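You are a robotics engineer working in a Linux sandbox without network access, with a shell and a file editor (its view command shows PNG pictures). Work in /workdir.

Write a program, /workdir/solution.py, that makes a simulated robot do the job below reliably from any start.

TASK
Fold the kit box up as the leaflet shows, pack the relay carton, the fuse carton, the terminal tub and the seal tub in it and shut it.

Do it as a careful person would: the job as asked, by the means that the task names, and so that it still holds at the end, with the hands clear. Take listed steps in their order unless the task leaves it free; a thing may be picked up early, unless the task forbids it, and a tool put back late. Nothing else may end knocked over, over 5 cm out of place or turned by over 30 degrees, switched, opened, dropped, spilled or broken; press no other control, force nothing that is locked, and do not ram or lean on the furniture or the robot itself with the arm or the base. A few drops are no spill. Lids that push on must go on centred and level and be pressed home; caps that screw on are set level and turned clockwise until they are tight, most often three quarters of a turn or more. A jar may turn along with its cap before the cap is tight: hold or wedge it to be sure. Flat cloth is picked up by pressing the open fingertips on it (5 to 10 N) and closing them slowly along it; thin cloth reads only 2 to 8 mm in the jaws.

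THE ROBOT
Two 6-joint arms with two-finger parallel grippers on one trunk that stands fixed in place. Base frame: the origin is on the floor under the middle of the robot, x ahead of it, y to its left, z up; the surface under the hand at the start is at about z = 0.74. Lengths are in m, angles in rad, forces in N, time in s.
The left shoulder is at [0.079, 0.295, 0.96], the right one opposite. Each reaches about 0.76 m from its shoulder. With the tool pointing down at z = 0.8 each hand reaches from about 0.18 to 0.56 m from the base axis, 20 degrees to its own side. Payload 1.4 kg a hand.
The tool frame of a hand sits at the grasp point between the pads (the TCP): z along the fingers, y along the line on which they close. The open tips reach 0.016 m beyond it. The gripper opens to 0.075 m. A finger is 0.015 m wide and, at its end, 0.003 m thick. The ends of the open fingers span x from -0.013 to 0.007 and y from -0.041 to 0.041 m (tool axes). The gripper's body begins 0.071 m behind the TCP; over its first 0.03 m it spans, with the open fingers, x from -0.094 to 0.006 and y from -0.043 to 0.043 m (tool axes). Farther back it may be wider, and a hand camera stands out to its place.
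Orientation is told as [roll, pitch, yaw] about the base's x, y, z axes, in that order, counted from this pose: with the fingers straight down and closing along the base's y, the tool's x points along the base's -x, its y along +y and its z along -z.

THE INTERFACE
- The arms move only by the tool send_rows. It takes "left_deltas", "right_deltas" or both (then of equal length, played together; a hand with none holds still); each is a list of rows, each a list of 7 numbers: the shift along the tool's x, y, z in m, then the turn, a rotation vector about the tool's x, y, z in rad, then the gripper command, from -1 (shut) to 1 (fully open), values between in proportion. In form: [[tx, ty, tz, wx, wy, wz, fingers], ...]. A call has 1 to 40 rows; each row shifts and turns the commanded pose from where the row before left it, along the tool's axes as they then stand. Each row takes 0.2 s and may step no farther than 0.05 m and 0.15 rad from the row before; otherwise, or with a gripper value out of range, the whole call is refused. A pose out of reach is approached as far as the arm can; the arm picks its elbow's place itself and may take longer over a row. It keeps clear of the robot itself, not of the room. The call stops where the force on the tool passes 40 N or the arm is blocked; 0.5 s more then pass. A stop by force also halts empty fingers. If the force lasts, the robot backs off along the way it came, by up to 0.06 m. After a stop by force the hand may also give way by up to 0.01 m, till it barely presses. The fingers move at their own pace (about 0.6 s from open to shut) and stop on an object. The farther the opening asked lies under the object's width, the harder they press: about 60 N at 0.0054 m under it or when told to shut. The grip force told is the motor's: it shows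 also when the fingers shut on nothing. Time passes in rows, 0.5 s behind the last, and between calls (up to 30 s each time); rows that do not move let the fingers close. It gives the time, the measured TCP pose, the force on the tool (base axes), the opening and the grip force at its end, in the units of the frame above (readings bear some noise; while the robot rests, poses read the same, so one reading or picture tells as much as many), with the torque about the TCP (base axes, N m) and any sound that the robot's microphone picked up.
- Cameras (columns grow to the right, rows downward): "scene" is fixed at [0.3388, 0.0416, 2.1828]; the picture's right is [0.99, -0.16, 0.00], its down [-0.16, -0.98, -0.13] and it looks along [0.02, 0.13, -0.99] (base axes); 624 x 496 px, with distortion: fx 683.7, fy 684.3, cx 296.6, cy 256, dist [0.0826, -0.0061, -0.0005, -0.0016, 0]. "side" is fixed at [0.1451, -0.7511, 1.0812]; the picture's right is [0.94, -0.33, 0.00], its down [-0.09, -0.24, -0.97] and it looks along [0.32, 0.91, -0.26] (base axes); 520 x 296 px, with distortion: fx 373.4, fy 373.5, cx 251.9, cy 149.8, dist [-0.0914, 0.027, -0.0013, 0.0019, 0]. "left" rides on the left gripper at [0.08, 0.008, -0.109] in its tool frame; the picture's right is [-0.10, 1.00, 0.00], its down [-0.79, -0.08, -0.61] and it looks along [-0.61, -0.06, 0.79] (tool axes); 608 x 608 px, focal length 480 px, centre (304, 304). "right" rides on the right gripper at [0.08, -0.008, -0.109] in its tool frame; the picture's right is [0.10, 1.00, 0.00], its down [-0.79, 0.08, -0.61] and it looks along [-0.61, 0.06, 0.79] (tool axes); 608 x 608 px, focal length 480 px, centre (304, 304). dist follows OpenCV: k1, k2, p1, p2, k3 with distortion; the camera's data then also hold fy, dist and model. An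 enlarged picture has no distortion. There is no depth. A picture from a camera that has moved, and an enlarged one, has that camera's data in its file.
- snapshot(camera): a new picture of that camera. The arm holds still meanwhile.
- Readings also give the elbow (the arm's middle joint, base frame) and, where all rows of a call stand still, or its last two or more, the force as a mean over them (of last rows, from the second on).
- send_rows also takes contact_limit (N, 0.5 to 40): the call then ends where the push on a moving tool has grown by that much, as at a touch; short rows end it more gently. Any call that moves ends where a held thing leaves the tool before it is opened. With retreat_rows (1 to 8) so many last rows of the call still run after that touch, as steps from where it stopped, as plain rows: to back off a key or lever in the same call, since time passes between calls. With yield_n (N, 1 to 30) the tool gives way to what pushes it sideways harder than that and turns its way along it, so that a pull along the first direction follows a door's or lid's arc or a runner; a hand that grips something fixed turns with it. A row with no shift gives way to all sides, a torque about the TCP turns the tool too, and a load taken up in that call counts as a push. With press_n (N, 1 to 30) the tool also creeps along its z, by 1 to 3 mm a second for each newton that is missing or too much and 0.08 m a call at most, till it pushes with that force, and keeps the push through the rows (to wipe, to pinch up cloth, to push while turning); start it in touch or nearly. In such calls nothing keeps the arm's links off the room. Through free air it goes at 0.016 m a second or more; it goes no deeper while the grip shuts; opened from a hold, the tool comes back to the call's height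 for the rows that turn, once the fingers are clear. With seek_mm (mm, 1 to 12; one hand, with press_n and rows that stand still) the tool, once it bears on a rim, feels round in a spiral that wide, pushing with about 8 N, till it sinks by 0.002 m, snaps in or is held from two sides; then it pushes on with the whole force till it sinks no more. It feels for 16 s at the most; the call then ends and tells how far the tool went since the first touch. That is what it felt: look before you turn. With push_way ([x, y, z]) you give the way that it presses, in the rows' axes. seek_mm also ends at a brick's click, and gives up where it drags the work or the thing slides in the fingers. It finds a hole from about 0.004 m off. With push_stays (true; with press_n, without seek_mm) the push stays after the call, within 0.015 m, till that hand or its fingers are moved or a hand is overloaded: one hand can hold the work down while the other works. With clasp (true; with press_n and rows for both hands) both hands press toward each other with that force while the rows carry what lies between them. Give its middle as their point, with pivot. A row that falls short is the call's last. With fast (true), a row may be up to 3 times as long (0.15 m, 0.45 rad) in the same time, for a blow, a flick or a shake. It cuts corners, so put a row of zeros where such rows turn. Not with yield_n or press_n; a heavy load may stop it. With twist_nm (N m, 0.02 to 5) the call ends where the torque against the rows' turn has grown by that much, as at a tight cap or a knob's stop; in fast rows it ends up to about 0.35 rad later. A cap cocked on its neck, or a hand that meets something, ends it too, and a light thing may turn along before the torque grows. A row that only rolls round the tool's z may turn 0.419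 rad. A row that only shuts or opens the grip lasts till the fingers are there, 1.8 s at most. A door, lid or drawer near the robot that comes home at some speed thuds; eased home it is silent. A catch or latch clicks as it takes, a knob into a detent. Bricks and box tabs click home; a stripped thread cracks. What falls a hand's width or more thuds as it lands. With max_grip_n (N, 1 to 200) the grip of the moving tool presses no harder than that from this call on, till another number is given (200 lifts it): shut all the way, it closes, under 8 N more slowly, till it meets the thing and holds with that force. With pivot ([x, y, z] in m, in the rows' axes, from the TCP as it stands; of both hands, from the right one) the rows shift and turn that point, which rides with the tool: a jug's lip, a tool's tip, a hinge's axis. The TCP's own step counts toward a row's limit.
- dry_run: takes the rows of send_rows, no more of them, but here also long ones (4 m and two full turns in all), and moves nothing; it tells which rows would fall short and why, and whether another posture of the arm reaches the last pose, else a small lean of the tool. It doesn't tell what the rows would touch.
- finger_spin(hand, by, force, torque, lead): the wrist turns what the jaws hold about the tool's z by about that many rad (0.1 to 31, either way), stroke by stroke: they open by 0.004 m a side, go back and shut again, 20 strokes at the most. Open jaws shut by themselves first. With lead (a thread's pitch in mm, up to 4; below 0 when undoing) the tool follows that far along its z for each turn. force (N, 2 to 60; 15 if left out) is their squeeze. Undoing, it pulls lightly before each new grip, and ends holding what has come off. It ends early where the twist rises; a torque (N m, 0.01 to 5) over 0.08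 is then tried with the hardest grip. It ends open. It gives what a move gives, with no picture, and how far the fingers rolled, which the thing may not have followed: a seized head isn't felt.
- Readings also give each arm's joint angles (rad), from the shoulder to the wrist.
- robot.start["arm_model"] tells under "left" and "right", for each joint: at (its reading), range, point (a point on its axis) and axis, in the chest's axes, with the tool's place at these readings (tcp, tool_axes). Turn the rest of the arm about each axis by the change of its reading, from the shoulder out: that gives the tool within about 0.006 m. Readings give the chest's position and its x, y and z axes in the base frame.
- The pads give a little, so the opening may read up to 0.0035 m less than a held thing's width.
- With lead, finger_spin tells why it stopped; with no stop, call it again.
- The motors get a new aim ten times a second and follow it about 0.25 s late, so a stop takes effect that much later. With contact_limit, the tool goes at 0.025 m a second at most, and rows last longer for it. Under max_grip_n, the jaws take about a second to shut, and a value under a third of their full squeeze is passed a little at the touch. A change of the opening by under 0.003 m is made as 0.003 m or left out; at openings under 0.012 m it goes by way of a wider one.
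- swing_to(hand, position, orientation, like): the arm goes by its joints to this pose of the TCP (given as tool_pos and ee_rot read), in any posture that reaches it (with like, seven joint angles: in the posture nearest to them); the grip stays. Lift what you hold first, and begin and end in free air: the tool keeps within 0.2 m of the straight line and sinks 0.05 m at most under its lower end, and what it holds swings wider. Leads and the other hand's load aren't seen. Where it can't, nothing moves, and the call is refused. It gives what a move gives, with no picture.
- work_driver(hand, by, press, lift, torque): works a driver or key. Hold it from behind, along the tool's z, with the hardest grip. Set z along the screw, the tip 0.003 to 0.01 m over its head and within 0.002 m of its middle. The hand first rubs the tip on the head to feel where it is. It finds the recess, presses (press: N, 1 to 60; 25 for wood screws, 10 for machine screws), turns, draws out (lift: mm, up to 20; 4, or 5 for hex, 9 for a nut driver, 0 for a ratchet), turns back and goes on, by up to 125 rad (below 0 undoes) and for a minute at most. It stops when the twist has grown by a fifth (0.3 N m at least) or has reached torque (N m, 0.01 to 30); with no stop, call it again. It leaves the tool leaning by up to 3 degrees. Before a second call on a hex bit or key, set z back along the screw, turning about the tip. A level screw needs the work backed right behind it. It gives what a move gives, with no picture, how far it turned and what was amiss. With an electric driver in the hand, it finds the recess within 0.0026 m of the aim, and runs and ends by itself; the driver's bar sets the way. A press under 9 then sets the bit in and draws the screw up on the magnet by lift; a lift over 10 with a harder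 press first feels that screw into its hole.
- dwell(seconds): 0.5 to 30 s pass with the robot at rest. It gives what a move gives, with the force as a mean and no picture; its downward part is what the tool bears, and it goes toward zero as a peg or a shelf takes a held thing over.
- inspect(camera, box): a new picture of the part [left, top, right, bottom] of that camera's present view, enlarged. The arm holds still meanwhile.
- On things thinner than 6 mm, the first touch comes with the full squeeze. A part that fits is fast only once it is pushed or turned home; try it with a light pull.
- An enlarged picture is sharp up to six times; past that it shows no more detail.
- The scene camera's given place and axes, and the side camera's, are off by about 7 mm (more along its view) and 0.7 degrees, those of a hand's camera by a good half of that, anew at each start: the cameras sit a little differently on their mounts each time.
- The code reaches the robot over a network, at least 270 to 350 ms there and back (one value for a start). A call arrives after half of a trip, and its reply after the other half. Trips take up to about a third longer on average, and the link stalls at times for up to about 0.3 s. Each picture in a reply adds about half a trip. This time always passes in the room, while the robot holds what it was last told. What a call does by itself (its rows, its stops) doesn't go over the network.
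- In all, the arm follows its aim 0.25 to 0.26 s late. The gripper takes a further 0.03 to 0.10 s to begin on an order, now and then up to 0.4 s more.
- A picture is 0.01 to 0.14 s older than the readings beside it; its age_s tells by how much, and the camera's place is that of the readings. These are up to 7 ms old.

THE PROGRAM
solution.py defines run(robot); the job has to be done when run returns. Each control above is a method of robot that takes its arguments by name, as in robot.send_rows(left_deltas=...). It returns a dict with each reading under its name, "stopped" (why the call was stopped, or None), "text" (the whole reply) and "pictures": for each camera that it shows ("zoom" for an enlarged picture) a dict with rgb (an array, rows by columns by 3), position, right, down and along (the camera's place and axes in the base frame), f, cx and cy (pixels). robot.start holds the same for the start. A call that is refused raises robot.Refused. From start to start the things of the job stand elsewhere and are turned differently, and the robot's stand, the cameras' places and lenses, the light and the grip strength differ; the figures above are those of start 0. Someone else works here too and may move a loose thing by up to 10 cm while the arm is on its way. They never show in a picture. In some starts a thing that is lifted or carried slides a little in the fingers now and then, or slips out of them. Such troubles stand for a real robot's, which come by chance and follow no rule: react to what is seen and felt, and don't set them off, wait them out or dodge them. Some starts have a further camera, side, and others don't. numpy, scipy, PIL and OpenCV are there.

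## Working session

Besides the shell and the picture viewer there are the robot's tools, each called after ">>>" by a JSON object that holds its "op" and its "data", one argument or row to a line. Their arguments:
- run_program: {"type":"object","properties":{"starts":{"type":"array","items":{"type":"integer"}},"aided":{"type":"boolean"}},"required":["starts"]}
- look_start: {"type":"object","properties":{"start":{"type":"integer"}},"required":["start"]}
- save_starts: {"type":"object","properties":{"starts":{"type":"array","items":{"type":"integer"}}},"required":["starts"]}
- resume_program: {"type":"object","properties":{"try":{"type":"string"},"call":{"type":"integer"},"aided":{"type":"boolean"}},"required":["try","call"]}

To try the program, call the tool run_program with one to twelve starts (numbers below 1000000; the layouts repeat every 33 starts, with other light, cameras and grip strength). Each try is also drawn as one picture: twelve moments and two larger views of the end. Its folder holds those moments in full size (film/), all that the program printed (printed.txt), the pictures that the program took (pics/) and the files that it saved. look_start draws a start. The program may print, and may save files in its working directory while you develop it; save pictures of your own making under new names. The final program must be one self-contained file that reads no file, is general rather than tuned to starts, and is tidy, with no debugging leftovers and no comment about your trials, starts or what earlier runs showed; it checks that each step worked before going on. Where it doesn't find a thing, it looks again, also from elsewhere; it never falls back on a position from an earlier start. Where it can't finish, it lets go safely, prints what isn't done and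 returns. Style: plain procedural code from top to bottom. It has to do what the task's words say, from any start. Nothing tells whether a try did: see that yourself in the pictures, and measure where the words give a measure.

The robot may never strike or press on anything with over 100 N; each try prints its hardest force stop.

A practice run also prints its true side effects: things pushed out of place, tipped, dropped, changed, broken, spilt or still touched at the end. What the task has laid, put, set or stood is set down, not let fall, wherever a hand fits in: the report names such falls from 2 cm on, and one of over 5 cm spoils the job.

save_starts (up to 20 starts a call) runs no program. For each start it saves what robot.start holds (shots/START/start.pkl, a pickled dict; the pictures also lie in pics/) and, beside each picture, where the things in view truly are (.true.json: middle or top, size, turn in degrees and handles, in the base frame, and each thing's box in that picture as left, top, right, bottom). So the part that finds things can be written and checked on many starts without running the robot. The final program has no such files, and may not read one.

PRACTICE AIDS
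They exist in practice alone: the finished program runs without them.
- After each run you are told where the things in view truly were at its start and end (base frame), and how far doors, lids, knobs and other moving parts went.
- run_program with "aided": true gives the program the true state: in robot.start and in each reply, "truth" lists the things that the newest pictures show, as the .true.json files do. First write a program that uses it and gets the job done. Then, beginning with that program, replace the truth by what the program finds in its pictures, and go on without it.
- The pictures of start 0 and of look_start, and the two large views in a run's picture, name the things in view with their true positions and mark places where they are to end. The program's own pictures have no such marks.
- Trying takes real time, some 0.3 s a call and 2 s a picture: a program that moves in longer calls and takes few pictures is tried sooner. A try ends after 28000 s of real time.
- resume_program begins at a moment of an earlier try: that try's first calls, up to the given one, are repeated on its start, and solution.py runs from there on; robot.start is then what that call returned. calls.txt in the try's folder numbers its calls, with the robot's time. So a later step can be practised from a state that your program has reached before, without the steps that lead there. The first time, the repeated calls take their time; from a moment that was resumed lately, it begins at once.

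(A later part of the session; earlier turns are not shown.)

>>> {"op": "run_program", "data": {
  "starts": [1,3,4,5,7,9,11,13,15,16],
  "aided": true
}}

```text
start 1: the program ran to its end; ended at 454 s after 233 calls; force stops 0; side effects: none; picture: runs/070_start1/film.png
truly, at the start (base frame, m): kit box middle [0.365, -0.138, 0.741], turned -94.0 degrees; relay carton middle [0.379, 0.165, 0.755], turned 36.0 degrees; kit box inside top [0.367, -0.138, 0.743], turned -94.0 degrees; fuse carton middle [0.418, 0.097, 0.75], turned 164.0 degrees; terminal tub middle [0.453, -0.335, 0.753], turned -108.0 degrees; seal tub middle [0.36, -0.313, 0.751], turned 23.0 degrees; kit box right side middle [0.358, -0.246, 0.741], turned to 0.0 degrees (shut 90.0, open 0.0); kit box right front ear middle [0.268, -0.24, 0.741], turned to -0.0 degrees (shut 90.0, open 0.0); kit box right back ear middle [0.446, -0.251, 0.741], turned to 0.0 degrees (shut 90.0, open 0.0); kit box front wall middle [0.277, -0.132, 0.741], turned to -0.0 degrees (shut 90.0, open 0.0); kit box right lid wing middle [0.533, -0.247, 0.741], turned to 0.0 degrees (shut 90.0, open 0.0); kit box back wall middle [0.453, -0.144, 0.741], turned to -0.0 degrees (shut 90.0, open 0.0); kit box wall top middle [0.252, -0.131, 0.741], turned to -0.0 degrees (shut 90.0, open 0.0); kit box inner wall middle [0.228, -0.129, 0.741], turned to 0.0 degrees (shut 90.0, open 0.0); kit box lid middle [0.536, -0.149, 0.741], turned to -0.0 degrees (shut 90.0, open 0.0); kit box left side middle [0.372, -0.03, 0.741], turned to 0.0 degrees (shut 90.0, open 0.0)
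truly, at the end (base frame, m): kit box middle [0.381, -0.123, 0.741], turned -100.0 degrees; relay carton middle [0.413, 0.244, 0.755], turned -10.0 degrees; kit box inside top [0.382, -0.123, 0.743], turned -100.0 degrees; fuse carton middle [0.447, 0.317, 0.75], turned -178.0 degrees; terminal tub middle [0.407, -0.382, 0.753], turned -30.0 degrees; seal tub middle [0.316, -0.378, 0.751], turned 18.0 degrees; kit box right front ear middle [0.275, -0.194, 0.763], turned to -1.6 degrees (shut 90.0, open 0.0); kit box right side middle [0.364, -0.21, 0.763], turned to 84.3 degrees (shut 90.0, open 0.0); kit box inner wall middle [0.245, -0.098, 0.742], turned to -0.0 degrees (shut 90.0, open 0.0); kit box wall top middle [0.269, -0.102, 0.742], turned to -0.0 degrees (shut 90.0, open 0.0); kit box front wall middle [0.294, -0.107, 0.742], turned to 0.0 degrees (shut 90.0, open 0.0); kit box right back ear middle [0.45, -0.226, 0.763], turned to -1.4 degrees (shut 90.0, open 0.0); kit box back wall middle [0.467, -0.139, 0.741], turned to 0.0 degrees (shut 90.0, open 0.0); kit box left front ear middle [0.311, 0.0, 0.742], turned to 0.0 degrees (shut 90.0, open 0.0); kit box right lid wing middle [0.534, -0.251, 0.742], turned to 0.0 degrees (shut 90.0, open 0.0); kit box left side middle [0.4, -0.016, 0.742], turned to 0.6 degrees (shut 90.0, open 0.0)
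truly, parts that move: kit box right side turns from 90 (shut) to 0 (open) degrees: 0 at the start, -0.1 to 141.5 on the way, 84.3 at the end; kit box right front ear turns from 90 (shut) to 0 (open) degrees: -0 at the start, -15 to -0 on the way, -1.6 at the end; kit box right back ear turns from 90 (shut) to 0 (open) degrees: 0 at the start, -14.9 to 0 on the way, -1.4 at the end; kit box front wall turns from 90 (shut) to 0 (open) degrees: -0 at the start, -0 to -0 on the way, 0 at the end; kit box right lid wing turns from 90 (shut) to 0 (open) degrees: 0 at the start, 0 to 0 on the way, 0 at the end; kit box back wall turns from 90 (shut) to 0 (open) degrees: -0 at the start, -0.3 to -0 on the way, 0 at the end; kit box wall top turns from 90 (shut) to 0 (open) degrees: -0 at the start, -0 to -0 on the way, -0 at the end; kit box inner wall turns from 90 (shut) to 0 (open) degrees: 0 at the start, 0 to 0 on the way, -0 at the end
UNFINISHED raising the left wall did not work

start 3: the program ran to its end; ended at 1325 s after 572 calls; force stops 0; side effects: none; picture: runs/070_start3/film.png
truly, at the start (base frame, m): kit box middle [0.423, -0.036, 0.741], turned -80.0 degrees; relay carton middle [0.474, 0.204, 0.755], turned 44.0 degrees; kit box inside top [0.425, -0.035, 0.743], turned -80.0 degrees; fuse carton middle [0.354, 0.131, 0.75], turned 147.0 degrees; terminal tub middle [0.435, -0.233, 0.753], turned -59.0 degrees; seal tub middle [0.307, -0.234, 0.751], turned -17.0 degrees; kit box left front ear middle [0.315, 0.055, 0.741], turned to -0.0 degrees (shut 90.0, open 0.0); kit box left side middle [0.404, 0.071, 0.741], turned to 0.0 degrees (shut 90.0, open 0.0); kit box right front ear middle [0.353, -0.158, 0.741],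 turned to -0.0 degrees (shut 90.0, open 0.0); kit box inner wall middle [0.287, -0.059, 0.741], turned to 0.0 degrees (shut 90.0, open 0.0); kit box wall top middle [0.312, -0.055, 0.741], turned to -0.0 degrees (shut 90.0, open 0.0); kit box front wall middle [0.336, -0.051, 0.741], turned to -0.0 degrees (shut 90.0, open 0.0); kit box left back ear middle [0.491, 0.086, 0.741], turned to 0.0 degrees (shut 90.0, open 0.0); kit box right side middle [0.442, -0.142, 0.741], turned to 0.0 degrees (shut 90.0, open 0.0); kit box back wall middle [0.51, -0.021, 0.741], turned to -0.0 degrees (shut 90.0, open 0.0); kit box right back ear middle [0.528, -0.127, 0.741], turned to 0.0 degrees (shut 90.0, open 0.0)
truly, at the end (base frame, m): kit box middle [0.371, 0.004, 0.741], turned -92.0 degrees; relay carton middle [0.393, 0.042, 0.758], turned -89.0 degrees; kit box inside top [0.372, 0.004, 0.743], turned -92.0 degrees; fuse carton middle [0.347, 0.042, 0.753], turned 88.0 degrees; kit box left front ear middle [0.309, 0.065, 0.763], turned to 89.5 degrees (shut 90.0, open 0.0); kit box left side middle [0.373, 0.091, 0.763], turned to 89.0 degrees (shut 90.0, open 0.0); kit box left lid wing middle [0.377, 0.083, 0.769], turned to 97.5 degrees (shut 90.0, open 0.0); kit box right front ear middle [0.305, -0.054, 0.763], turned to 89.5 degrees (shut 90.0, open 0.0); kit box right side middle [0.368, -0.083, 0.763], turned to 89.0 degrees (shut 90.0, open 0.0); kit box right lid wing middle [0.372, -0.076, 0.769], turned to 98.8 degrees (shut 90.0, open 0.0); kit box wall top middle [0.307, 0.006, 0.785], turned to 79.7 degrees (shut 90.0, open 0.0); kit box front wall middle [0.304, 0.006, 0.763], turned to 89.4 degrees (shut 90.0, open 0.0); kit box lid flap middle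 [0.315, 0.005, 0.769], turned to 87.2 degrees (shut 90.0, open 0.0); kit box inner wall middle [0.311, 0.006, 0.765], turned to 99.2 degrees (shut 90.0, open 0.0); kit box left back ear middle [0.436, 0.064, 0.763], turned to 89.3 degrees (shut 90.0, open 0.0); kit box lid middle [0.378, 0.004, 0.785], turned to 92.2 degrees (shut 90.0, open 0.0)
truly, parts that move: kit box left front ear turns from 90 (shut) to 0 (open) degrees: -0 at the start, -25.9 to 146.1 on the way, 89.5 at the end; kit box left side turns from 90 (shut) to 0 (open) degrees: 0 at the start, 0 to 145.2 on the way, 89 at the end; kit box right front ear turns from 90 (shut) to 0 (open) degrees: -0 at the start, -19.9 to 142.9 on the way, 89.5 at the end; kit box inner wall turns from 90 (shut) to 0 (open) degrees: 0 at the start, 0 to 110.7 on the way, 99.2 at the end; kit box wall top turns from 90 (shut) to 0 (open) degrees: -0 at the start, -0 to 97.8 on the way, 79.7 at the end; kit box front wall turns from 90 (shut) to 0 (open) degrees: -0 at the start, -0 to 91.4 on the way, 89.4 at the end; kit box left back ear turns from 90 (shut) to 0 (open) degrees: 0 at the start, -25.9 to 149.6 on the way, 89.3 at the end; kit box right side turns from 90 (shut) to 0 (open) degrees: 0 at the start, 0 to 143.1 on the way, 89 at the end
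done  | rside=89 lside=89 rfe=90 lfe=90 front=89 top=80 inner=99 rwing=99 lwing=98 flap=87 (371 4 741 y-92 t0)

start 4: the program ran to its end; ended at 1202 s after 500 calls; force stops 0; side effects: none; picture: runs/070_start4/film.png
truly, at the start (base frame, m): kit box middle [0.365, -0.086, 0.741], turned -95.0 degrees; relay carton middle [0.383, 0.11, 0.755], turned 104.0 degrees; kit box inside top [0.367, -0.086, 0.743], turned -95.0 degrees; fuse carton middle [0.391, 0.245, 0.75], turned 31.0 degrees; terminal tub middle [0.304, -0.295, 0.753], turned 93.0 degrees; seal tub middle [0.492, -0.377, 0.751], turned -161.0 degrees; kit box left front ear middle [0.286, 0.03, 0.741], turned to -0.0 degrees (shut 90.0, open 0.0); kit box right side middle [0.355, -0.193, 0.741], turned to 0.0 degrees (shut 90.0, open 0.0); kit box left side middle [0.375, 0.022, 0.741], turned to 0.0 degrees (shut 90.0, open 0.0); kit box right back ear middle [0.442, -0.201, 0.741], turned to 0.0 degrees (shut 90.0, open 0.0); kit box wall top middle [0.253, -0.075, 0.741], turned to -0.0 degrees (shut 90.0, open 0.0); kit box front wall middle [0.277, -0.077, 0.741], turned to -0.0 degrees (shut 90.0, open 0.0); kit box inner wall middle [0.228, -0.073, 0.741], turned to -0.0 degrees (shut 90.0, open 0.0); kit box right front ear middle [0.265, -0.185, 0.741], turned to -0.0 degrees (shut 90.0, open 0.0); kit box right lid wing middle [0.529, -0.2, 0.741], turned to 0.0 degrees (shut 90.0, open 0.0); kit box left back ear middle [0.463, 0.013, 0.741], turned to 0.0 degrees (shut 90.0, open 0.0)
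truly, at the end (base frame, m): kit box middle [0.375, 0.001, 0.741], turned -94.0 degrees; relay carton middle [0.398, 0.036, 0.758], turned 87.0 degrees; kit box inside top [0.376, 0.001, 0.743], turned -94.0 degrees; fuse carton middle [0.353, 0.036, 0.753], turned -93.0 degrees; seal tub middle [0.352, -0.017, 0.754], turned 101.0 degrees; kit box left front ear middle [0.315, 0.064, 0.763], turned to 89.5 degrees (shut 90.0, open 0.0); kit box right front ear middle [0.308, -0.055, 0.763], turned to 89.5 degrees (shut 90.0, open 0.0); kit box right side middle [0.369, -0.086, 0.763], turned to 89.0 degrees (shut 90.0, open 0.0); kit box right lid wing middle [0.374, -0.081, 0.772], turned to 91.1 degrees (shut 90.0, open 0.0); kit box left side middle [0.38, 0.088, 0.763], turned to 89.0 degrees (shut 90.0, open 0.0); kit box left lid wing middle [0.384, 0.08, 0.772], turned to 98.1 degrees (shut 90.0, open 0.0); kit box wall top middle [0.311, 0.005, 0.785], turned to 80.2 degrees (shut 90.0, open 0.0); kit box lid flap middle [0.32, 0.004, 0.773], turned to 88.5 degrees (shut 90.0, open 0.0); kit box front wall middle [0.308, 0.005, 0.763], turned to 89.4 degrees (shut 90.0, open 0.0); kit box inner wall middle [0.315, 0.005, 0.765], turned to 98.7 degrees (shut 90.0, open 0.0); kit box right back ear middle [0.434, -0.065, 0.763], turned to 89.4 degrees (shut 90.0, open 0.0)
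truly, parts that move: kit box left front ear turns from 90 (shut) to 0 (open) degrees: -0 at the start, -21.4 to 143.5 on the way, 89.5 at the end; kit box right side turns from 90 (shut) to 0 (open) degrees: 0 at the start, 0 to 143.3 on the way, 89 at the end; kit box left side turns from 90 (shut) to 0 (open) degrees: 0 at the start, 0 to 143.6 on the way, 89 at the end; kit box right back ear turns from 90 (shut) to 0 (open) degrees: 0 at the start, -20.7 to 152.6 on the way, 89.4 at the end; kit box wall top turns from 90 (shut) to 0 (open) degrees: -0 at the start, -0 to 98.1 on the way, 80.2 at the end; kit box front wall turns from 90 (shut) to 0 (open) degrees: -0 at the start, -0 to 91.4 on the way, 89.4 at the end; kit box inner wall turns from 90 (shut) to 0 (open) degrees: -0 at the start, -0 to 110.8 on the way, 98.7 at the end; kit box right front ear turns from 90 (shut) to 0 (open) degrees: -0 at the start, -20.8 to 144.5 on the way, 89.5 at the end
done  | rside=89 lside=89 rfe=90 lfe=90 front=89 top=80 inner=99 rwing=91 lwing=98 flap=88 (375 1 741 y-94 t0)

start 5: the program ran to its end; ended at 1200 s after 519 calls; force stops 0; side effects: none; picture: runs/070_start5/film.png
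truly, at the start (base frame, m): kit box middle [0.506, -0.106, 0.741], turned -107.0 degrees; relay carton middle [0.564, 0.178, 0.755], turned -108.0 degrees; kit box inside top [0.507, -0.106, 0.743], turned -107.0 degrees; fuse carton middle [0.348, 0.057, 0.75], turned 69.0 degrees; terminal tub middle [0.306, -0.27, 0.753], turned 163.0 degrees; seal tub middle [0.373, -0.349, 0.751], turned -80.0 degrees; kit box inner wall middle [0.374, -0.066, 0.741], turned to 0.0 degrees (shut 90.0, open 0.0); kit box wall top middle [0.397, -0.073, 0.741], turned to -0.0 degrees (shut 90.0, open 0.0); kit box left front ear middle [0.451, 0.024, 0.741], turned to -0.0 degrees (shut 90.0, open 0.0); kit box front wall middle [0.421, -0.08, 0.741], turned to -0.0 degrees (shut 90.0, open 0.0); kit box right front ear middle [0.388, -0.183, 0.741], turned to -0.0 degrees (shut 90.0, open 0.0); kit box right side middle [0.474, -0.209, 0.741], turned to 0.0 degrees (shut 90.0, open 0.0); kit box left side middle [0.537, -0.002, 0.741], turned to 0.0 degrees (shut 90.0, open 0.0); kit box right back ear middle [0.558, -0.235, 0.741], turned to 0.0 degrees (shut 90.0, open 0.0); kit box left back ear middle [0.621, -0.028, 0.741], turned to 0.0 degrees (shut 90.0, open 0.0); kit box back wall middle [0.59, -0.131, 0.741], turned to -0.0 degrees (shut 90.0, open 0.0)
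truly, at the end (base frame, m): kit box middle [0.377, -0.003, 0.741], turned -93.0 degrees; relay carton middle [0.401, 0.031, 0.758], turned -94.0 degrees; kit box inside top [0.378, -0.003, 0.743], turned -93.0 degrees; fuse carton middle [0.355, 0.034, 0.753], turned 86.0 degrees; terminal tub middle [0.394, -0.048, 0.756], turned -84.0 degrees; seal tub middle [0.351, -0.019, 0.754], turned 94.0 degrees; kit box right front ear middle [0.31, -0.059, 0.763], turned to 89.5 degrees (shut 90.0, open 0.0); kit box left front ear middle [0.317, 0.06, 0.763], turned to 89.5 degrees (shut 90.0, open 0.0); kit box right side middle [0.372, -0.09, 0.763], turned to 89.0 degrees (shut 90.0, open 0.0); kit box right lid wing middle [0.377, -0.083, 0.769], turned to 97.0 degrees (shut 90.0, open 0.0); kit box left side middle [0.381, 0.084, 0.763], turned to 89.0 degrees (shut 90.0, open 0.0); kit box left lid wing middle [0.385, 0.077, 0.769], turned to 98.3 degrees (shut 90.0, open 0.0); kit box wall top middle [0.313, 0.001, 0.785], turned to 79.6 degrees (shut 90.0, open 0.0); kit box front wall middle [0.31, 0.001, 0.763], turned to 89.4 degrees (shut 90.0, open 0.0); kit box lid flap middle [0.322, 0.0, 0.769], turned to 87.1 degrees (shut 90.0, open 0.0); kit box inner wall middle [0.317, 0.0, 0.765], turned to 99.3 degrees (shut 90.0, open 0.0)
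truly, parts that move: kit box inner wall turns from 90 (shut) to 0 (open) degrees: 0 at the start, 0 to 110.1 on the way, 99.3 at the end; kit box wall top turns from 90 (shut) to 0 (open) degrees: -0 at the start, -0 to 98.4 on the way, 79.6 at the end; kit box left front ear turns from 90 (shut) to 0 (open) degrees: -0 at the start, -26.5 to 146.8 on the way, 89.5 at the end; kit box front wall turns from 90 (shut) to 0 (open) degrees: -0 at the start, -0 to 91.2 on the way, 89.4 at the end; kit box right front ear turns from 90 (shut) to 0 (open) degrees: -0 at the start, -25.4 to 138.3 on the way, 89.5 at the end; kit box right side turns from 90 (shut) to 0 (open) degrees: 0 at the start, -0.1 to 145.1 on the way, 89 at the end; kit box left side turns from 90 (shut) to 0 (open) degrees: 0 at the start, -0.1 to 145.5 on the way, 89 at the end; kit box right back ear turns from 90 (shut) to 0 (open) degrees: 0 at the start, -25.4 to 147.5 on the way, 89.4 at the end
done  | rside=89 lside=89 rfe=90 lfe=90 front=89 top=80 inner=99 rwing=97 lwing=98 flap=87 (377 -3 741 y-93 t0)

start 7: the program ran to its end; ended at 229 s after 132 calls; force stops 0; side effects: none; picture: runs/070_start7/film.png
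truly, at the start (base frame, m): kit box middle [0.51, 0.034, 0.741], turned 63.0 degrees; relay carton middle [0.406, 0.397, 0.755], turned 57.0 degrees; kit box inside top [0.509, 0.035, 0.743], turned 63.0 degrees; fuse carton middle [0.512, 0.31, 0.75], turned -100.0 degrees; terminal tub middle [0.542, -0.211, 0.753], turned -151.0 degrees; seal tub middle [0.362, -0.172, 0.751], turned 71.0 degrees; kit box lid flap middle [0.287, 0.147, 0.741], turned to 0.0 degrees (shut 90.0, open 0.0); kit box left lid wing middle [0.311, 0.026, 0.741], turned to 0.0 degrees (shut 90.0, open 0.0); kit box lid middle [0.357, 0.112, 0.741], turned to -0.0 degrees (shut 90.0, open 0.0); kit box left back ear middle [0.383, -0.022, 0.741], turned to 0.0 degrees (shut 90.0, open 0.0); kit box right lid wing middle [0.399, 0.2, 0.741], turned to 0.0 degrees (shut 90.0, open 0.0); kit box left side middle [0.461, -0.062, 0.741], turned to 0.0 degrees (shut 90.0, open 0.0); kit box back wall middle [0.431, 0.074, 0.741], turned to -0.0 degrees (shut 90.0, open 0.0); kit box right back ear middle [0.481, 0.17, 0.741], turned to 0.0 degrees (shut 90.0, open 0.0); kit box left front ear middle [0.542, -0.103, 0.741], turned to -0.0 degrees (shut 90.0, open 0.0); kit box right side middle [0.559, 0.131, 0.741], turned to 0.0 degrees (shut 90.0, open 0.0)
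truly, at the end (base frame, m): kit box middle [0.512, 0.023, 0.742], turned 58.0 degrees; relay carton middle [0.381, 0.467, 0.755], turned 29.0 degrees; kit box inside top [0.511, 0.024, 0.743], turned 58.0 degrees; fuse carton middle [0.325, 0.52, 0.75], turned 42.0 degrees; terminal tub middle [0.378, -0.461, 0.753], turned -96.0 degrees; seal tub middle [0.395, -0.39, 0.751], turned 116.0 degrees; kit box lid flap middle [0.3, 0.154, 0.742], turned to 0.0 degrees (shut 90.0, open 0.0); kit box right lid wing middle [0.416, 0.198, 0.742], turned to 0.0 degrees (shut 90.0, open 0.0); kit box lid middle [0.367, 0.113, 0.741], turned to 0.1 degrees (shut 90.0, open 0.0); kit box left lid wing middle [0.313, 0.031, 0.741], turned to 0.0 degrees (shut 90.0, open 0.0); kit box right back ear middle [0.495, 0.161, 0.742], turned to 0.0 degrees (shut 90.0, open 0.0); kit box back wall middle [0.437, 0.069, 0.742], turned to -0.1 degrees (shut 90.0, open 0.0); kit box left back ear middle [0.381, -0.023, 0.742], turned to 0.0 degrees (shut 90.0, open 0.0); kit box left side middle [0.456, -0.069, 0.742], turned to -0.0 degrees (shut 90.0, open 0.0); kit box left front ear middle [0.533, -0.116, 0.742], turned to 0.0 degrees (shut 90.0, open 0.0)
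truly, parts that move: kit box lid flap turns from 90 (shut) to 0 (open) degrees: 0 at the start, 0 to 0 on the way, 0 at the end; kit box left lid wing turns from 90 (shut) to 0 (open) degrees: 0 at the start, 0 to 0 on the way, 0 at the end; kit box lid turns from 90 (shut) to 0 (open) degrees: -0 at the start, -0 to 0.1 on the way, 0.1 at the end; kit box left back ear turns from 90 (shut) to 0 (open) degrees: 0 at the start, 0 to 0 on the way, 0 at the end; kit box right lid wing turns from 90 (shut) to 0 (open) degrees: 0 at the start, 0 to 0 on the way, 0 at the end; kit box left side turns from 90 (shut) to 0 (open) degrees: 0 at the start, 0 to 0 on the way, -0 at the end; kit box back wall turns from 90 (shut) to 0 (open) degrees: -0 at the start, -0.3 to -0 on the way, -0.1 at the end; kit box right back ear turns from 90 (shut) to 0 (open) degrees: 0 at the start, 0 to 0 on the way, 0 at the end
UNFINISHED the blank could not be brought within reach

start 9: the program ran to its end; ended at 1207 s after 522 calls; force stops 0; side effects: none; picture: runs/070_start9/film.png
truly, at the start (base frame, m): kit box middle [0.389, -0.026, 0.741], turned 170.0 degrees; relay carton middle [0.49, 0.198, 0.755], turned -10.0 degrees; kit box inside top [0.388, -0.028, 0.743], turned 170.0 degrees; fuse carton middle [0.403, 0.29, 0.75], turned 152.0 degrees; terminal tub middle [0.491, -0.348, 0.753], turned -97.0 degrees; seal tub middle [0.296, -0.348, 0.751], turned 108.0 degrees; kit box right front ear middle [0.299, 0.082, 0.741], turned to -0.0 degrees (shut 90.0, open 0.0); kit box lid middle [0.358, -0.195, 0.741], turned to -0.0 degrees (shut 90.0, open 0.0); kit box lid flap middle [0.344, -0.272, 0.741], turned to 0.0 degrees (shut 90.0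, open 0.0); kit box right lid wing middle [0.261, -0.18, 0.741], turned to 0.0 degrees (shut 90.0, open 0.0); kit box wall top middle [0.409, 0.085, 0.741], turned to -0.0 degrees (shut 90.0, open 0.0); kit box inner wall middle [0.413, 0.109, 0.741], turned to 0.0 degrees (shut 90.0, open 0.0); kit box front wall middle [0.404, 0.06, 0.741], turned to -0.0 degrees (shut 90.0, open 0.0); kit box back wall middle [0.373, -0.113, 0.741], turned to -0.0 degrees (shut 90.0, open 0.0); kit box right side middle [0.282, -0.007, 0.741], turned to 0.0 degrees (shut 90.0, open 0.0); kit box left lid wing middle [0.454, -0.215, 0.741], turned to 0.0 degrees (shut 90.0, open 0.0)
truly, at the end (base frame, m): kit box middle [0.381, -0.001, 0.741], turned -94.0 degrees; relay carton middle [0.406, 0.035, 0.758], turned -94.0 degrees; kit box inside top [0.383, -0.001, 0.743], turned -94.0 degrees; fuse carton middle [0.36, 0.037, 0.753], turned 85.0 degrees; terminal tub middle [0.399, -0.048, 0.756], turned 173.0 degrees; seal tub middle [0.358, -0.017, 0.754], turned 10.0 degrees; kit box right front ear middle [0.314, -0.056, 0.763], turned to 89.5 degrees (shut 90.0, open 0.0); kit box left front ear middle [0.322, 0.063, 0.763], turned to 89.5 degrees (shut 90.0, open 0.0); kit box right side middle [0.375, -0.088, 0.763], turned to 89.0 degrees (shut 90.0, open 0.0); kit box right lid wing middle [0.38, -0.082, 0.769], turned to 95.9 degrees (shut 90.0, open 0.0); kit box left side middle [0.387, 0.085, 0.763], turned to 89.0 degrees (shut 90.0, open 0.0); kit box left lid wing middle [0.391, 0.078, 0.769], turned to 96.6 degrees (shut 90.0, open 0.0); kit box wall top middle [0.318, 0.003, 0.785], turned to 79.3 degrees (shut 90.0, open 0.0); kit box front wall middle [0.314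, 0.004, 0.763], turned to 89.4 degrees (shut 90.0, open 0.0); kit box lid flap middle [0.326, 0.003, 0.769], turned to 87.1 degrees (shut 90.0, open 0.0); kit box inner wall middle [0.322, 0.003, 0.765], turned to 99.6 degrees (shut 90.0, open 0.0)
truly, parts that move: kit box right front ear turns from 90 (shut) to 0 (open) degrees: -0 at the start, -27.9 to 141.1 on the way, 89.5 at the end; kit box lid turns from 90 (shut) to 0 (open) degrees: -0 at the start, -0 to 92.3 on the way, 92.3 at the end; kit box lid flap turns from 90 (shut) to 0 (open) degrees: 0 at the start, -1.4 to 117.2 on the way, 87.1 at the end; kit box right lid wing turns from 90 (shut) to 0 (open) degrees: 0 at the start, 0 to 162.8 on the way, 95.9 at the end; kit box wall top turns from 90 (shut) to 0 (open) degrees: -0 at the start, -0 to 98.5 on the way, 79.3 at the end; kit box inner wall turns from 90 (shut) to 0 (open) degrees: 0 at the start, 0 to 110.5 on the way, 99.6 at the end; kit box front wall turns from 90 (shut) to 0 (open) degrees: -0 at the start, -0 to 91.4 on the way, 89.4 at the end; kit box back wall turns from 90 (shut) to 0 (open) degrees: -0 at the start, -0.4 to 90.6 on the way, 87.1 at the end
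done  | rside=89 lside=89 rfe=90 lfe=90 front=89 top=79 inner=100 rwing=96 lwing=97 flap=87 (381 -1 741 y-94 t0)

start 11: the program ran to its end; ended at 1184 s after 524 calls; force stops 0; side effects: none; picture: runs/070_start11/film.png
truly, at the start (base frame, m): kit box middle [0.421, -0.098, 0.741], turned -110.0 degrees; relay carton middle [0.316, 0.098, 0.755], turned 32.0 degrees; kit box inside top [0.422, -0.099, 0.743], turned -110.0 degrees; fuse carton middle [0.44, 0.095, 0.75], turned 149.0 degrees; terminal tub middle [0.487, -0.398, 0.753], turned -129.0 degrees; seal tub middle [0.307, -0.311, 0.751], turned 62.0 degrees; kit box inner wall middle [0.292, -0.05, 0.741], turned to 0.0 degrees (shut 90.0, open 0.0); kit box wall top middle [0.315, -0.059, 0.741], turned to -0.0 degrees (shut 90.0, open 0.0); kit box left front ear middle [0.374, 0.034, 0.741], turned to -0.0 degrees (shut 90.0, open 0.0); kit box front wall middle [0.338, -0.067, 0.741], turned to -0.0 degrees (shut 90.0, open 0.0); kit box right front ear middle [0.298, -0.168, 0.741], turned to -0.0 degrees (shut 90.0, open 0.0); kit box left side middle [0.458, 0.003, 0.741], turned to 0.0 degrees (shut 90.0, open 0.0); kit box right side middle [0.383, -0.2, 0.741], turned to 0.0 degrees (shut 90.0, open 0.0); kit box right back ear middle [0.465, -0.23, 0.741], turned to 0.0 degrees (shut 90.0, open 0.0); kit box left back ear middle [0.54, -0.028, 0.741], turned to 0.0 degrees (shut 90.0, open 0.0); kit box back wall middle [0.503, -0.129, 0.741], turned to -0.0 degrees (shut 90.0, open 0.0)
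truly, at the end (base frame, m): kit box middle [0.38, 0.0, 0.741], turned -94.0 degrees; relay carton middle [0.406, 0.041, 0.758], turned -94.0 degrees; kit box inside top [0.382, 0.0, 0.743], turned -94.0 degrees; fuse carton middle [0.359, 0.041, 0.753], turned 86.0 degrees; seal tub middle [0.358, -0.019, 0.754], turned -38.0 degrees; kit box right front ear middle [0.313, -0.055, 0.763], turned to 89.5 degrees (shut 90.0, open 0.0); kit box left front ear middle [0.321, 0.064, 0.763], turned to 89.5 degrees (shut 90.0, open 0.0); kit box right side middle [0.374, -0.087, 0.763], turned to 89.0 degrees (shut 90.0, open 0.0); kit box right lid wing middle [0.378, -0.08, 0.769], turned to 97.8 degrees (shut 90.0, open 0.0); kit box left side middle [0.386, 0.086, 0.763], turned to 89.0 degrees (shut 90.0, open 0.0); kit box left lid wing middle [0.39, 0.08, 0.769], turned to 95.6 degrees (shut 90.0, open 0.0); kit box wall top middle [0.317, 0.004, 0.785], turned to 79.4 degrees (shut 90.0, open 0.0); kit box front wall middle [0.314, 0.004, 0.763], turned to 89.4 degrees (shut 90.0, open 0.0); kit box lid flap middle [0.325, 0.004, 0.768], turned to 87.8 degrees (shut 90.0, open 0.0); kit box inner wall middle [0.321, 0.004, 0.765], turned to 99.5 degrees (shut 90.0, open 0.0); kit box right back ear middle [0.439, -0.067, 0.763], turned to 89.3 degrees (shut 90.0, open 0.0)
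truly, parts that move: kit box inner wall turns from 90 (shut) to 0 (open) degrees: 0 at the start, 0 to 110.1 on the way, 99.5 at the end; kit box wall top turns from 90 (shut) to 0 (open) degrees: -0 at the start, -0 to 98.1 on the way, 79.4 at the end; kit box left front ear turns from 90 (shut) to 0 (open) degrees: -0 at the start, -24.4 to 145.4 on the way, 89.5 at the end; kit box front wall turns from 90 (shut) to 0 (open) degrees: -0 at the start, -0 to 91.6 on the way, 89.4 at the end; kit box right front ear turns from 90 (shut) to 0 (open) degrees: -0 at the start, -25.1 to 141.8 on the way, 89.5 at the end; kit box left side turns from 90 (shut) to 0 (open) degrees: 0 at the start, 0 to 144.7 on the way, 89 at the end; kit box right side turns from 90 (shut) to 0 (open) degrees: 0 at the start, 0 to 145 on the way, 89 at the end; kit box right back ear turns from 90 (shut) to 0 (open) degrees: 0 at the start, -25.1 to 149.6 on the way, 89.3 at the end
done  | rside=89 lside=89 rfe=90 lfe=90 front=89 top=79 inner=100 rwing=98 lwing=96 flap=88 (380 0 741 y-94 t0)

start 13: the program ran to its end; ended at 1388 s after 599 calls; force stops 0; side effects: none; picture: runs/070_start13/film.png
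truly, at the start (base frame, m): kit box middle [0.466, -0.166, 0.741], turned 33.0 degrees; relay carton middle [0.527, 0.093, 0.755], turned 128.0 degrees; kit box inside top [0.465, -0.165, 0.743], turned 33.0 degrees; fuse carton middle [0.441, 0.222, 0.75], turned -175.0 degrees; terminal tub middle [0.442, -0.395, 0.753], turned -168.0 degrees; seal tub middle [0.375, -0.433, 0.751], turned -33.0 degrees; kit box left side middle [0.375, -0.226, 0.741], turned to 0.0 degrees (shut 90.0, open 0.0); kit box left back ear middle [0.327, -0.152, 0.741], turned to 0.0 degrees (shut 90.0, open 0.0); kit box left front ear middle [0.425, -0.301, 0.741], turned to -0.0 degrees (shut 90.0, open 0.0); kit box left lid wing middle [0.288, -0.075, 0.741], turned to 0.0 degrees (shut 90.0, open 0.0); kit box back wall middle [0.417, -0.092, 0.741], turned to -0.0 degrees (shut 90.0, open 0.0); kit box front wall middle [0.514, -0.24, 0.741], turned to -0.0 degrees (shut 90.0, open 0.0); kit box wall top middle [0.528, -0.261, 0.741], turned to -0.0 degrees (shut 90.0, open 0.0); kit box lid middle [0.371, -0.023, 0.741], turned to -0.0 degrees (shut 90.0, open 0.0); kit box inner wall middle [0.541, -0.281, 0.741], turned to 0.0 degrees (shut 90.0, open 0.0); kit box right side middle [0.556, -0.107, 0.741], turned to 0.0 degrees (shut 90.0, open 0.0)
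truly, at the end (base frame, m): kit box middle [0.375, -0.004, 0.741], turned -93.0 degrees; relay carton middle [0.403, 0.032, 0.758], turned 91.0 degrees; kit box inside top [0.376, -0.004, 0.743], turned -93.0 degrees; fuse carton middle [0.356, 0.035, 0.753], turned 87.0 degrees; terminal tub middle [0.393, -0.054, 0.756], turned 78.0 degrees; seal tub middle [0.352, -0.025, 0.754], turned -99.0 degrees; kit box left front ear middle [0.315, 0.06, 0.763], turned to 89.5 degrees (shut 90.0, open 0.0); kit box left side middle [0.38, 0.083, 0.763], turned to 89.0 degrees (shut 90.0, open 0.0); kit box right front ear middle [0.308, -0.06, 0.763], turned to 89.5 degrees (shut 90.0, open 0.0); kit box left lid wing middle [0.384, 0.076, 0.769], turned to 97.7 degrees (shut 90.0, open 0.0); kit box right side middle [0.37, -0.09, 0.763], turned to 89.0 degrees (shut 90.0, open 0.0); kit box right lid wing middle [0.374, -0.084, 0.769], turned to 96.2 degrees (shut 90.0, open 0.0); kit box wall top middle [0.311, 0.0, 0.785], turned to 79.0 degrees (shut 90.0, open 0.0); kit box front wall middle [0.308, 0.0, 0.763], turned to 89.4 degrees (shut 90.0, open 0.0); kit box lid flap middle [0.32, 0.0, 0.769], turned to 87.1 degrees (shut 90.0, open 0.0); kit box inner wall middle [0.315, 0.0, 0.765], turned to 99.9 degrees (shut 90.0, open 0.0)
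truly, parts that move: kit box left side turns from 90 (shut) to 0 (open) degrees: 0 at the start, -0.2 to 145.2 on the way, 89 at the end; kit box left back ear turns from 90 (shut) to 0 (open) degrees: 0 at the start, -25.8 to 150.6 on the way, 89.5 at the end; kit box left front ear turns from 90 (shut) to 0 (open) degrees: -0 at the start, -25.9 to 148.5 on the way, 89.5 at the end; kit box left lid wing turns from 90 (shut) to 0 (open) degrees: 0 at the start, 0 to 166.3 on the way, 97.7 at the end; kit box back wall turns from 90 (shut) to 0 (open) degrees: -0 at the start, -0.5 to 90.6 on the way, 87 at the end; kit box front wall turns from 90 (shut) to 0 (open) degrees: -0 at the start, -0 to 92.1 on the way, 89.4 at the end; kit box wall top turns from 90 (shut) to 0 (open) degrees: -0 at the start, -0 to 98.3 on the way, 79 at the end; kit box lid turns from 90 (shut) to 0 (open) degrees: -0 at the start, -0 to 92.3 on the way, 92.3 at the end
done  | rside=89 lside=89 rfe=90 lfe=90 front=89 top=79 inner=100 rwing=96 lwing=98 flap=87 (375 -4 741 y-93 t0)

start 15: the program ran to its end; ended at 1116 s after 500 calls; force stops 0; side effects: none; picture: runs/070_start15/film.png
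truly, at the start (base frame, m): kit box middle [0.414, -0.096, 0.741], turned -93.0 degrees; relay carton middle [0.433, 0.107, 0.755], turned 157.0 degrees; kit box inside top [0.416, -0.096, 0.743], turned -93.0 degrees; fuse carton middle [0.311, 0.1, 0.75], turned 127.0 degrees; terminal tub middle [0.375, -0.299, 0.753], turned 160.0 degrees; seal tub middle [0.272, -0.447, 0.751], turned 164.0 degrees; kit box left front ear middle [0.33, 0.017, 0.741], turned to -0.0 degrees (shut 90.0, open 0.0); kit box right front ear middle [0.318, -0.199, 0.741], turned to -0.0 degrees (shut 90.0, open 0.0); kit box inner wall middle [0.277, -0.088, 0.741], turned to 0.0 degrees (shut 90.0, open 0.0); kit box wall top middle [0.301, -0.09, 0.741], turned to -0.0 degrees (shut 90.0, open 0.0); kit box right side middle [0.408, -0.204, 0.741], turned to 0.0 degrees (shut 90.0, open 0.0); kit box front wall middle [0.326, -0.091, 0.741], turned to -0.0 degrees (shut 90.0, open 0.0); kit box left side middle [0.42, 0.012, 0.741], turned to 0.0 degrees (shut 90.0, open 0.0); kit box right back ear middle [0.496, -0.209, 0.741], turned to 0.0 degrees (shut 90.0, open 0.0); kit box left back ear middle [0.508, 0.007, 0.741], turned to 0.0 degrees (shut 90.0, open 0.0); kit box back wall middle [0.502, -0.101, 0.741], turned to -0.0 degrees (shut 90.0, open 0.0)
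truly, at the end (base frame, m): kit box middle [0.349, -0.044, 0.741], turned -94.0 degrees; relay carton middle [0.373, -0.009, 0.758], turned 86.0 degrees; kit box inside top [0.351, -0.044, 0.743], turned -94.0 degrees; fuse carton middle [0.327, -0.005, 0.753], turned 86.0 degrees; terminal tub middle [0.366, -0.093, 0.756], turned 80.0 degrees; seal tub middle [0.325, -0.066, 0.754], turned -19.0 degrees; kit box right front ear middle [0.282, -0.1, 0.763], turned to 89.5 degrees (shut 90.0, open 0.0); kit box right side middle [0.343, -0.131, 0.763], turned to 89.1 degrees (shut 90.0, open 0.0); kit box right lid wing middle [0.348, -0.124, 0.768], turned to 98.0 degrees (shut 90.0, open 0.0); kit box wall top middle [0.286, -0.04, 0.785], turned to 79.6 degrees (shut 90.0, open 0.0); kit box front wall middle [0.282, -0.04, 0.763], turned to 89.4 degrees (shut 90.0, open 0.0); kit box lid flap middle [0.294, -0.041, 0.767], turned to 86.4 degrees (shut 90.0, open 0.0); kit box inner wall middle [0.289, -0.04, 0.765], turned to 99.3 degrees (shut 90.0, open 0.0); kit box right back ear middle [0.408, -0.111, 0.763], turned to 89.3 degrees (shut 90.0, open 0.0); kit box lid middle [0.356, -0.045, 0.784], turned to 93.0 degrees (shut 90.0, open 0.0); kit box left front ear middle [0.29, 0.019, 0.763], turned to 89.5 degrees (shut 90.0, open 0.0)
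truly, parts that move: kit box left front ear turns from 90 (shut) to 0 (open) degrees: -0 at the start, -22 to 140.5 on the way, 89.5 at the end; kit box right front ear turns from 90 (shut) to 0 (open) degrees: -0 at the start, -23.1 to 146.4 on the way, 89.5 at the end; kit box inner wall turns from 90 (shut) to 0 (open) degrees: 0 at the start, 0 to 109.5 on the way, 99.3 at the end; kit box wall top turns from 90 (shut) to 0 (open) degrees: -0 at the start, -0 to 98.4 on the way, 79.6 at the end; kit box right side turns from 90 (shut) to 0 (open) degrees: 0 at the start, 0 to 144.2 on the way, 89.1 at the end; kit box front wall turns from 90 (shut) to 0 (open) degrees: -0 at the start, -0 to 91.1 on the way, 89.4 at the end; kit box left side turns from 90 (shut) to 0 (open) degrees: 0 at the start, 0 to 143.8 on the way, 89.1 at the end; kit box right back ear turns from 90 (shut) to 0 (open) degrees: 0 at the start, -23.1 to 146.8 on the way, 89.3 at the end
done  | rside=89 rfe=90 lfe=90 rbe=89 front=89 top=80 inner=99 lid=93 rwing=98 flap=86 (349 -44 741 y-94 t0)

start 16: the program ran to its end; ended at 1231 s after 539 calls; force stops 0; side effects: none; picture: runs/070_start16/film.png
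truly, at the start (base frame, m): kit box middle [0.447, -0.102, 0.741], turned -82.0 degrees; relay carton middle [0.556, 0.115, 0.755], turned 125.0 degrees; kit box inside top [0.449, -0.102, 0.743], turned -82.0 degrees; fuse carton middle [0.442, 0.126, 0.75], turned -156.0 degrees; terminal tub middle [0.388, -0.416, 0.753], turned 151.0 degrees; seal tub middle [0.458, -0.302, 0.751], turned 13.0 degrees; kit box right front ear middle [0.372, -0.221, 0.741], turned to -0.0 degrees (shut 90.0, open 0.0); kit box right side middle [0.461, -0.209, 0.741], turned to 0.0 degrees (shut 90.0, open 0.0); kit box front wall middle [0.359, -0.113, 0.741], turned to -0.0 degrees (shut 90.0, open 0.0); kit box wall top middle [0.335, -0.117, 0.741], turned to -0.0 degrees (shut 90.0, open 0.0); kit box right back ear middle [0.548, -0.197, 0.741], turned to 0.0 degrees (shut 90.0, open 0.0); kit box inner wall middle [0.31, -0.12, 0.741], turned to -0.0 degrees (shut 90.0, open 0.0); kit box back wall middle [0.534, -0.09, 0.741], turned to -0.0 degrees (shut 90.0, open 0.0); kit box right lid wing middle [0.632, -0.176, 0.741], turned to 0.0 degrees (shut 90.0, open 0.0); kit box left front ear middle [0.343, -0.007, 0.741], turned to -0.0 degrees (shut 90.0, open 0.0); kit box left side middle [0.433, 0.005, 0.741], turned to 0.0 degrees (shut 90.0, open 0.0)
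truly, at the end (base frame, m): kit box middle [0.396, 0.011, 0.741], turned -93.0 degrees; relay carton middle [0.42, 0.047, 0.758], turned 87.0 degrees; kit box inside top [0.398, 0.011, 0.743], turned -93.0 degrees; fuse carton middle [0.374, 0.048, 0.753], turned 86.0 degrees; terminal tub middle [0.416, -0.032, 0.756], turned -15.0 degrees; seal tub middle [0.374, -0.009, 0.754], turned -95.0 degrees; kit box left front ear middle [0.336, 0.074, 0.763], turned to 89.5 degrees (shut 90.0, open 0.0); kit box right front ear middle [0.33, -0.045, 0.763], turned to 89.5 degrees (shut 90.0, open 0.0); kit box left side middle [0.401, 0.098, 0.763], turned to 89.0 degrees (shut 90.0, open 0.0); kit box right side middle [0.392, -0.076, 0.763], turned to 89.0 degrees (shut 90.0, open 0.0); kit box left lid wing middle [0.405, 0.091, 0.769], turned to 95.4 degrees (shut 90.0, open 0.0); kit box right lid wing middle [0.396, -0.069, 0.769], turned to 97.4 degrees (shut 90.0, open 0.0); kit box wall top middle [0.333, 0.014, 0.785], turned to 80.2 degrees (shut 90.0, open 0.0); kit box front wall middle [0.33, 0.015, 0.763], turned to 89.4 degrees (shut 90.0, open 0.0); kit box lid flap middle [0.341, 0.014, 0.768], turned to 87.8 degrees (shut 90.0, open 0.0); kit box inner wall middle [0.337, 0.014, 0.765], turned to 98.7 degrees (shut 90.0, open 0.0)
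truly, parts that move: kit box right front ear turns from 90 (shut) to 0 (open) degrees: -0 at the start, -27.9 to 143.3 on the way, 89.5 at the end; kit box right side turns from 90 (shut) to 0 (open) degrees: 0 at the start, 0 to 146.3 on the way, 89 at the end; kit box front wall turns from 90 (shut) to 0 (open) degrees: -0 at the start, -0 to 90.8 on the way, 89.4 at the end; kit box wall top turns from 90 (shut) to 0 (open) degrees: -0 at the start, -0 to 98.3 on the way, 80.2 at the end; kit box right back ear turns from 90 (shut) to 0 (open) degrees: 0 at the start, -27.9 to 145.1 on the way, 89.3 at the end; kit box inner wall turns from 90 (shut) to 0 (open) degrees: -0 at the start, -0 to 110.7 on the way, 98.7 at the end; kit box back wall turns from 90 (shut) to 0 (open) degrees: -0 at the start, -0.4 to 90.6 on the way, 87.7 at the end; kit box right lid wing turns from 90 (shut) to 0 (open) degrees: 0 at the start, 0 to 165.4 on the way, 97.4 at the end
done  | rside=89 lside=89 rfe=90 lfe=90 front=89 top=80 inner=99 rwing=97 lwing=95 flap=88 (396 11 741 y-93 t0)
```

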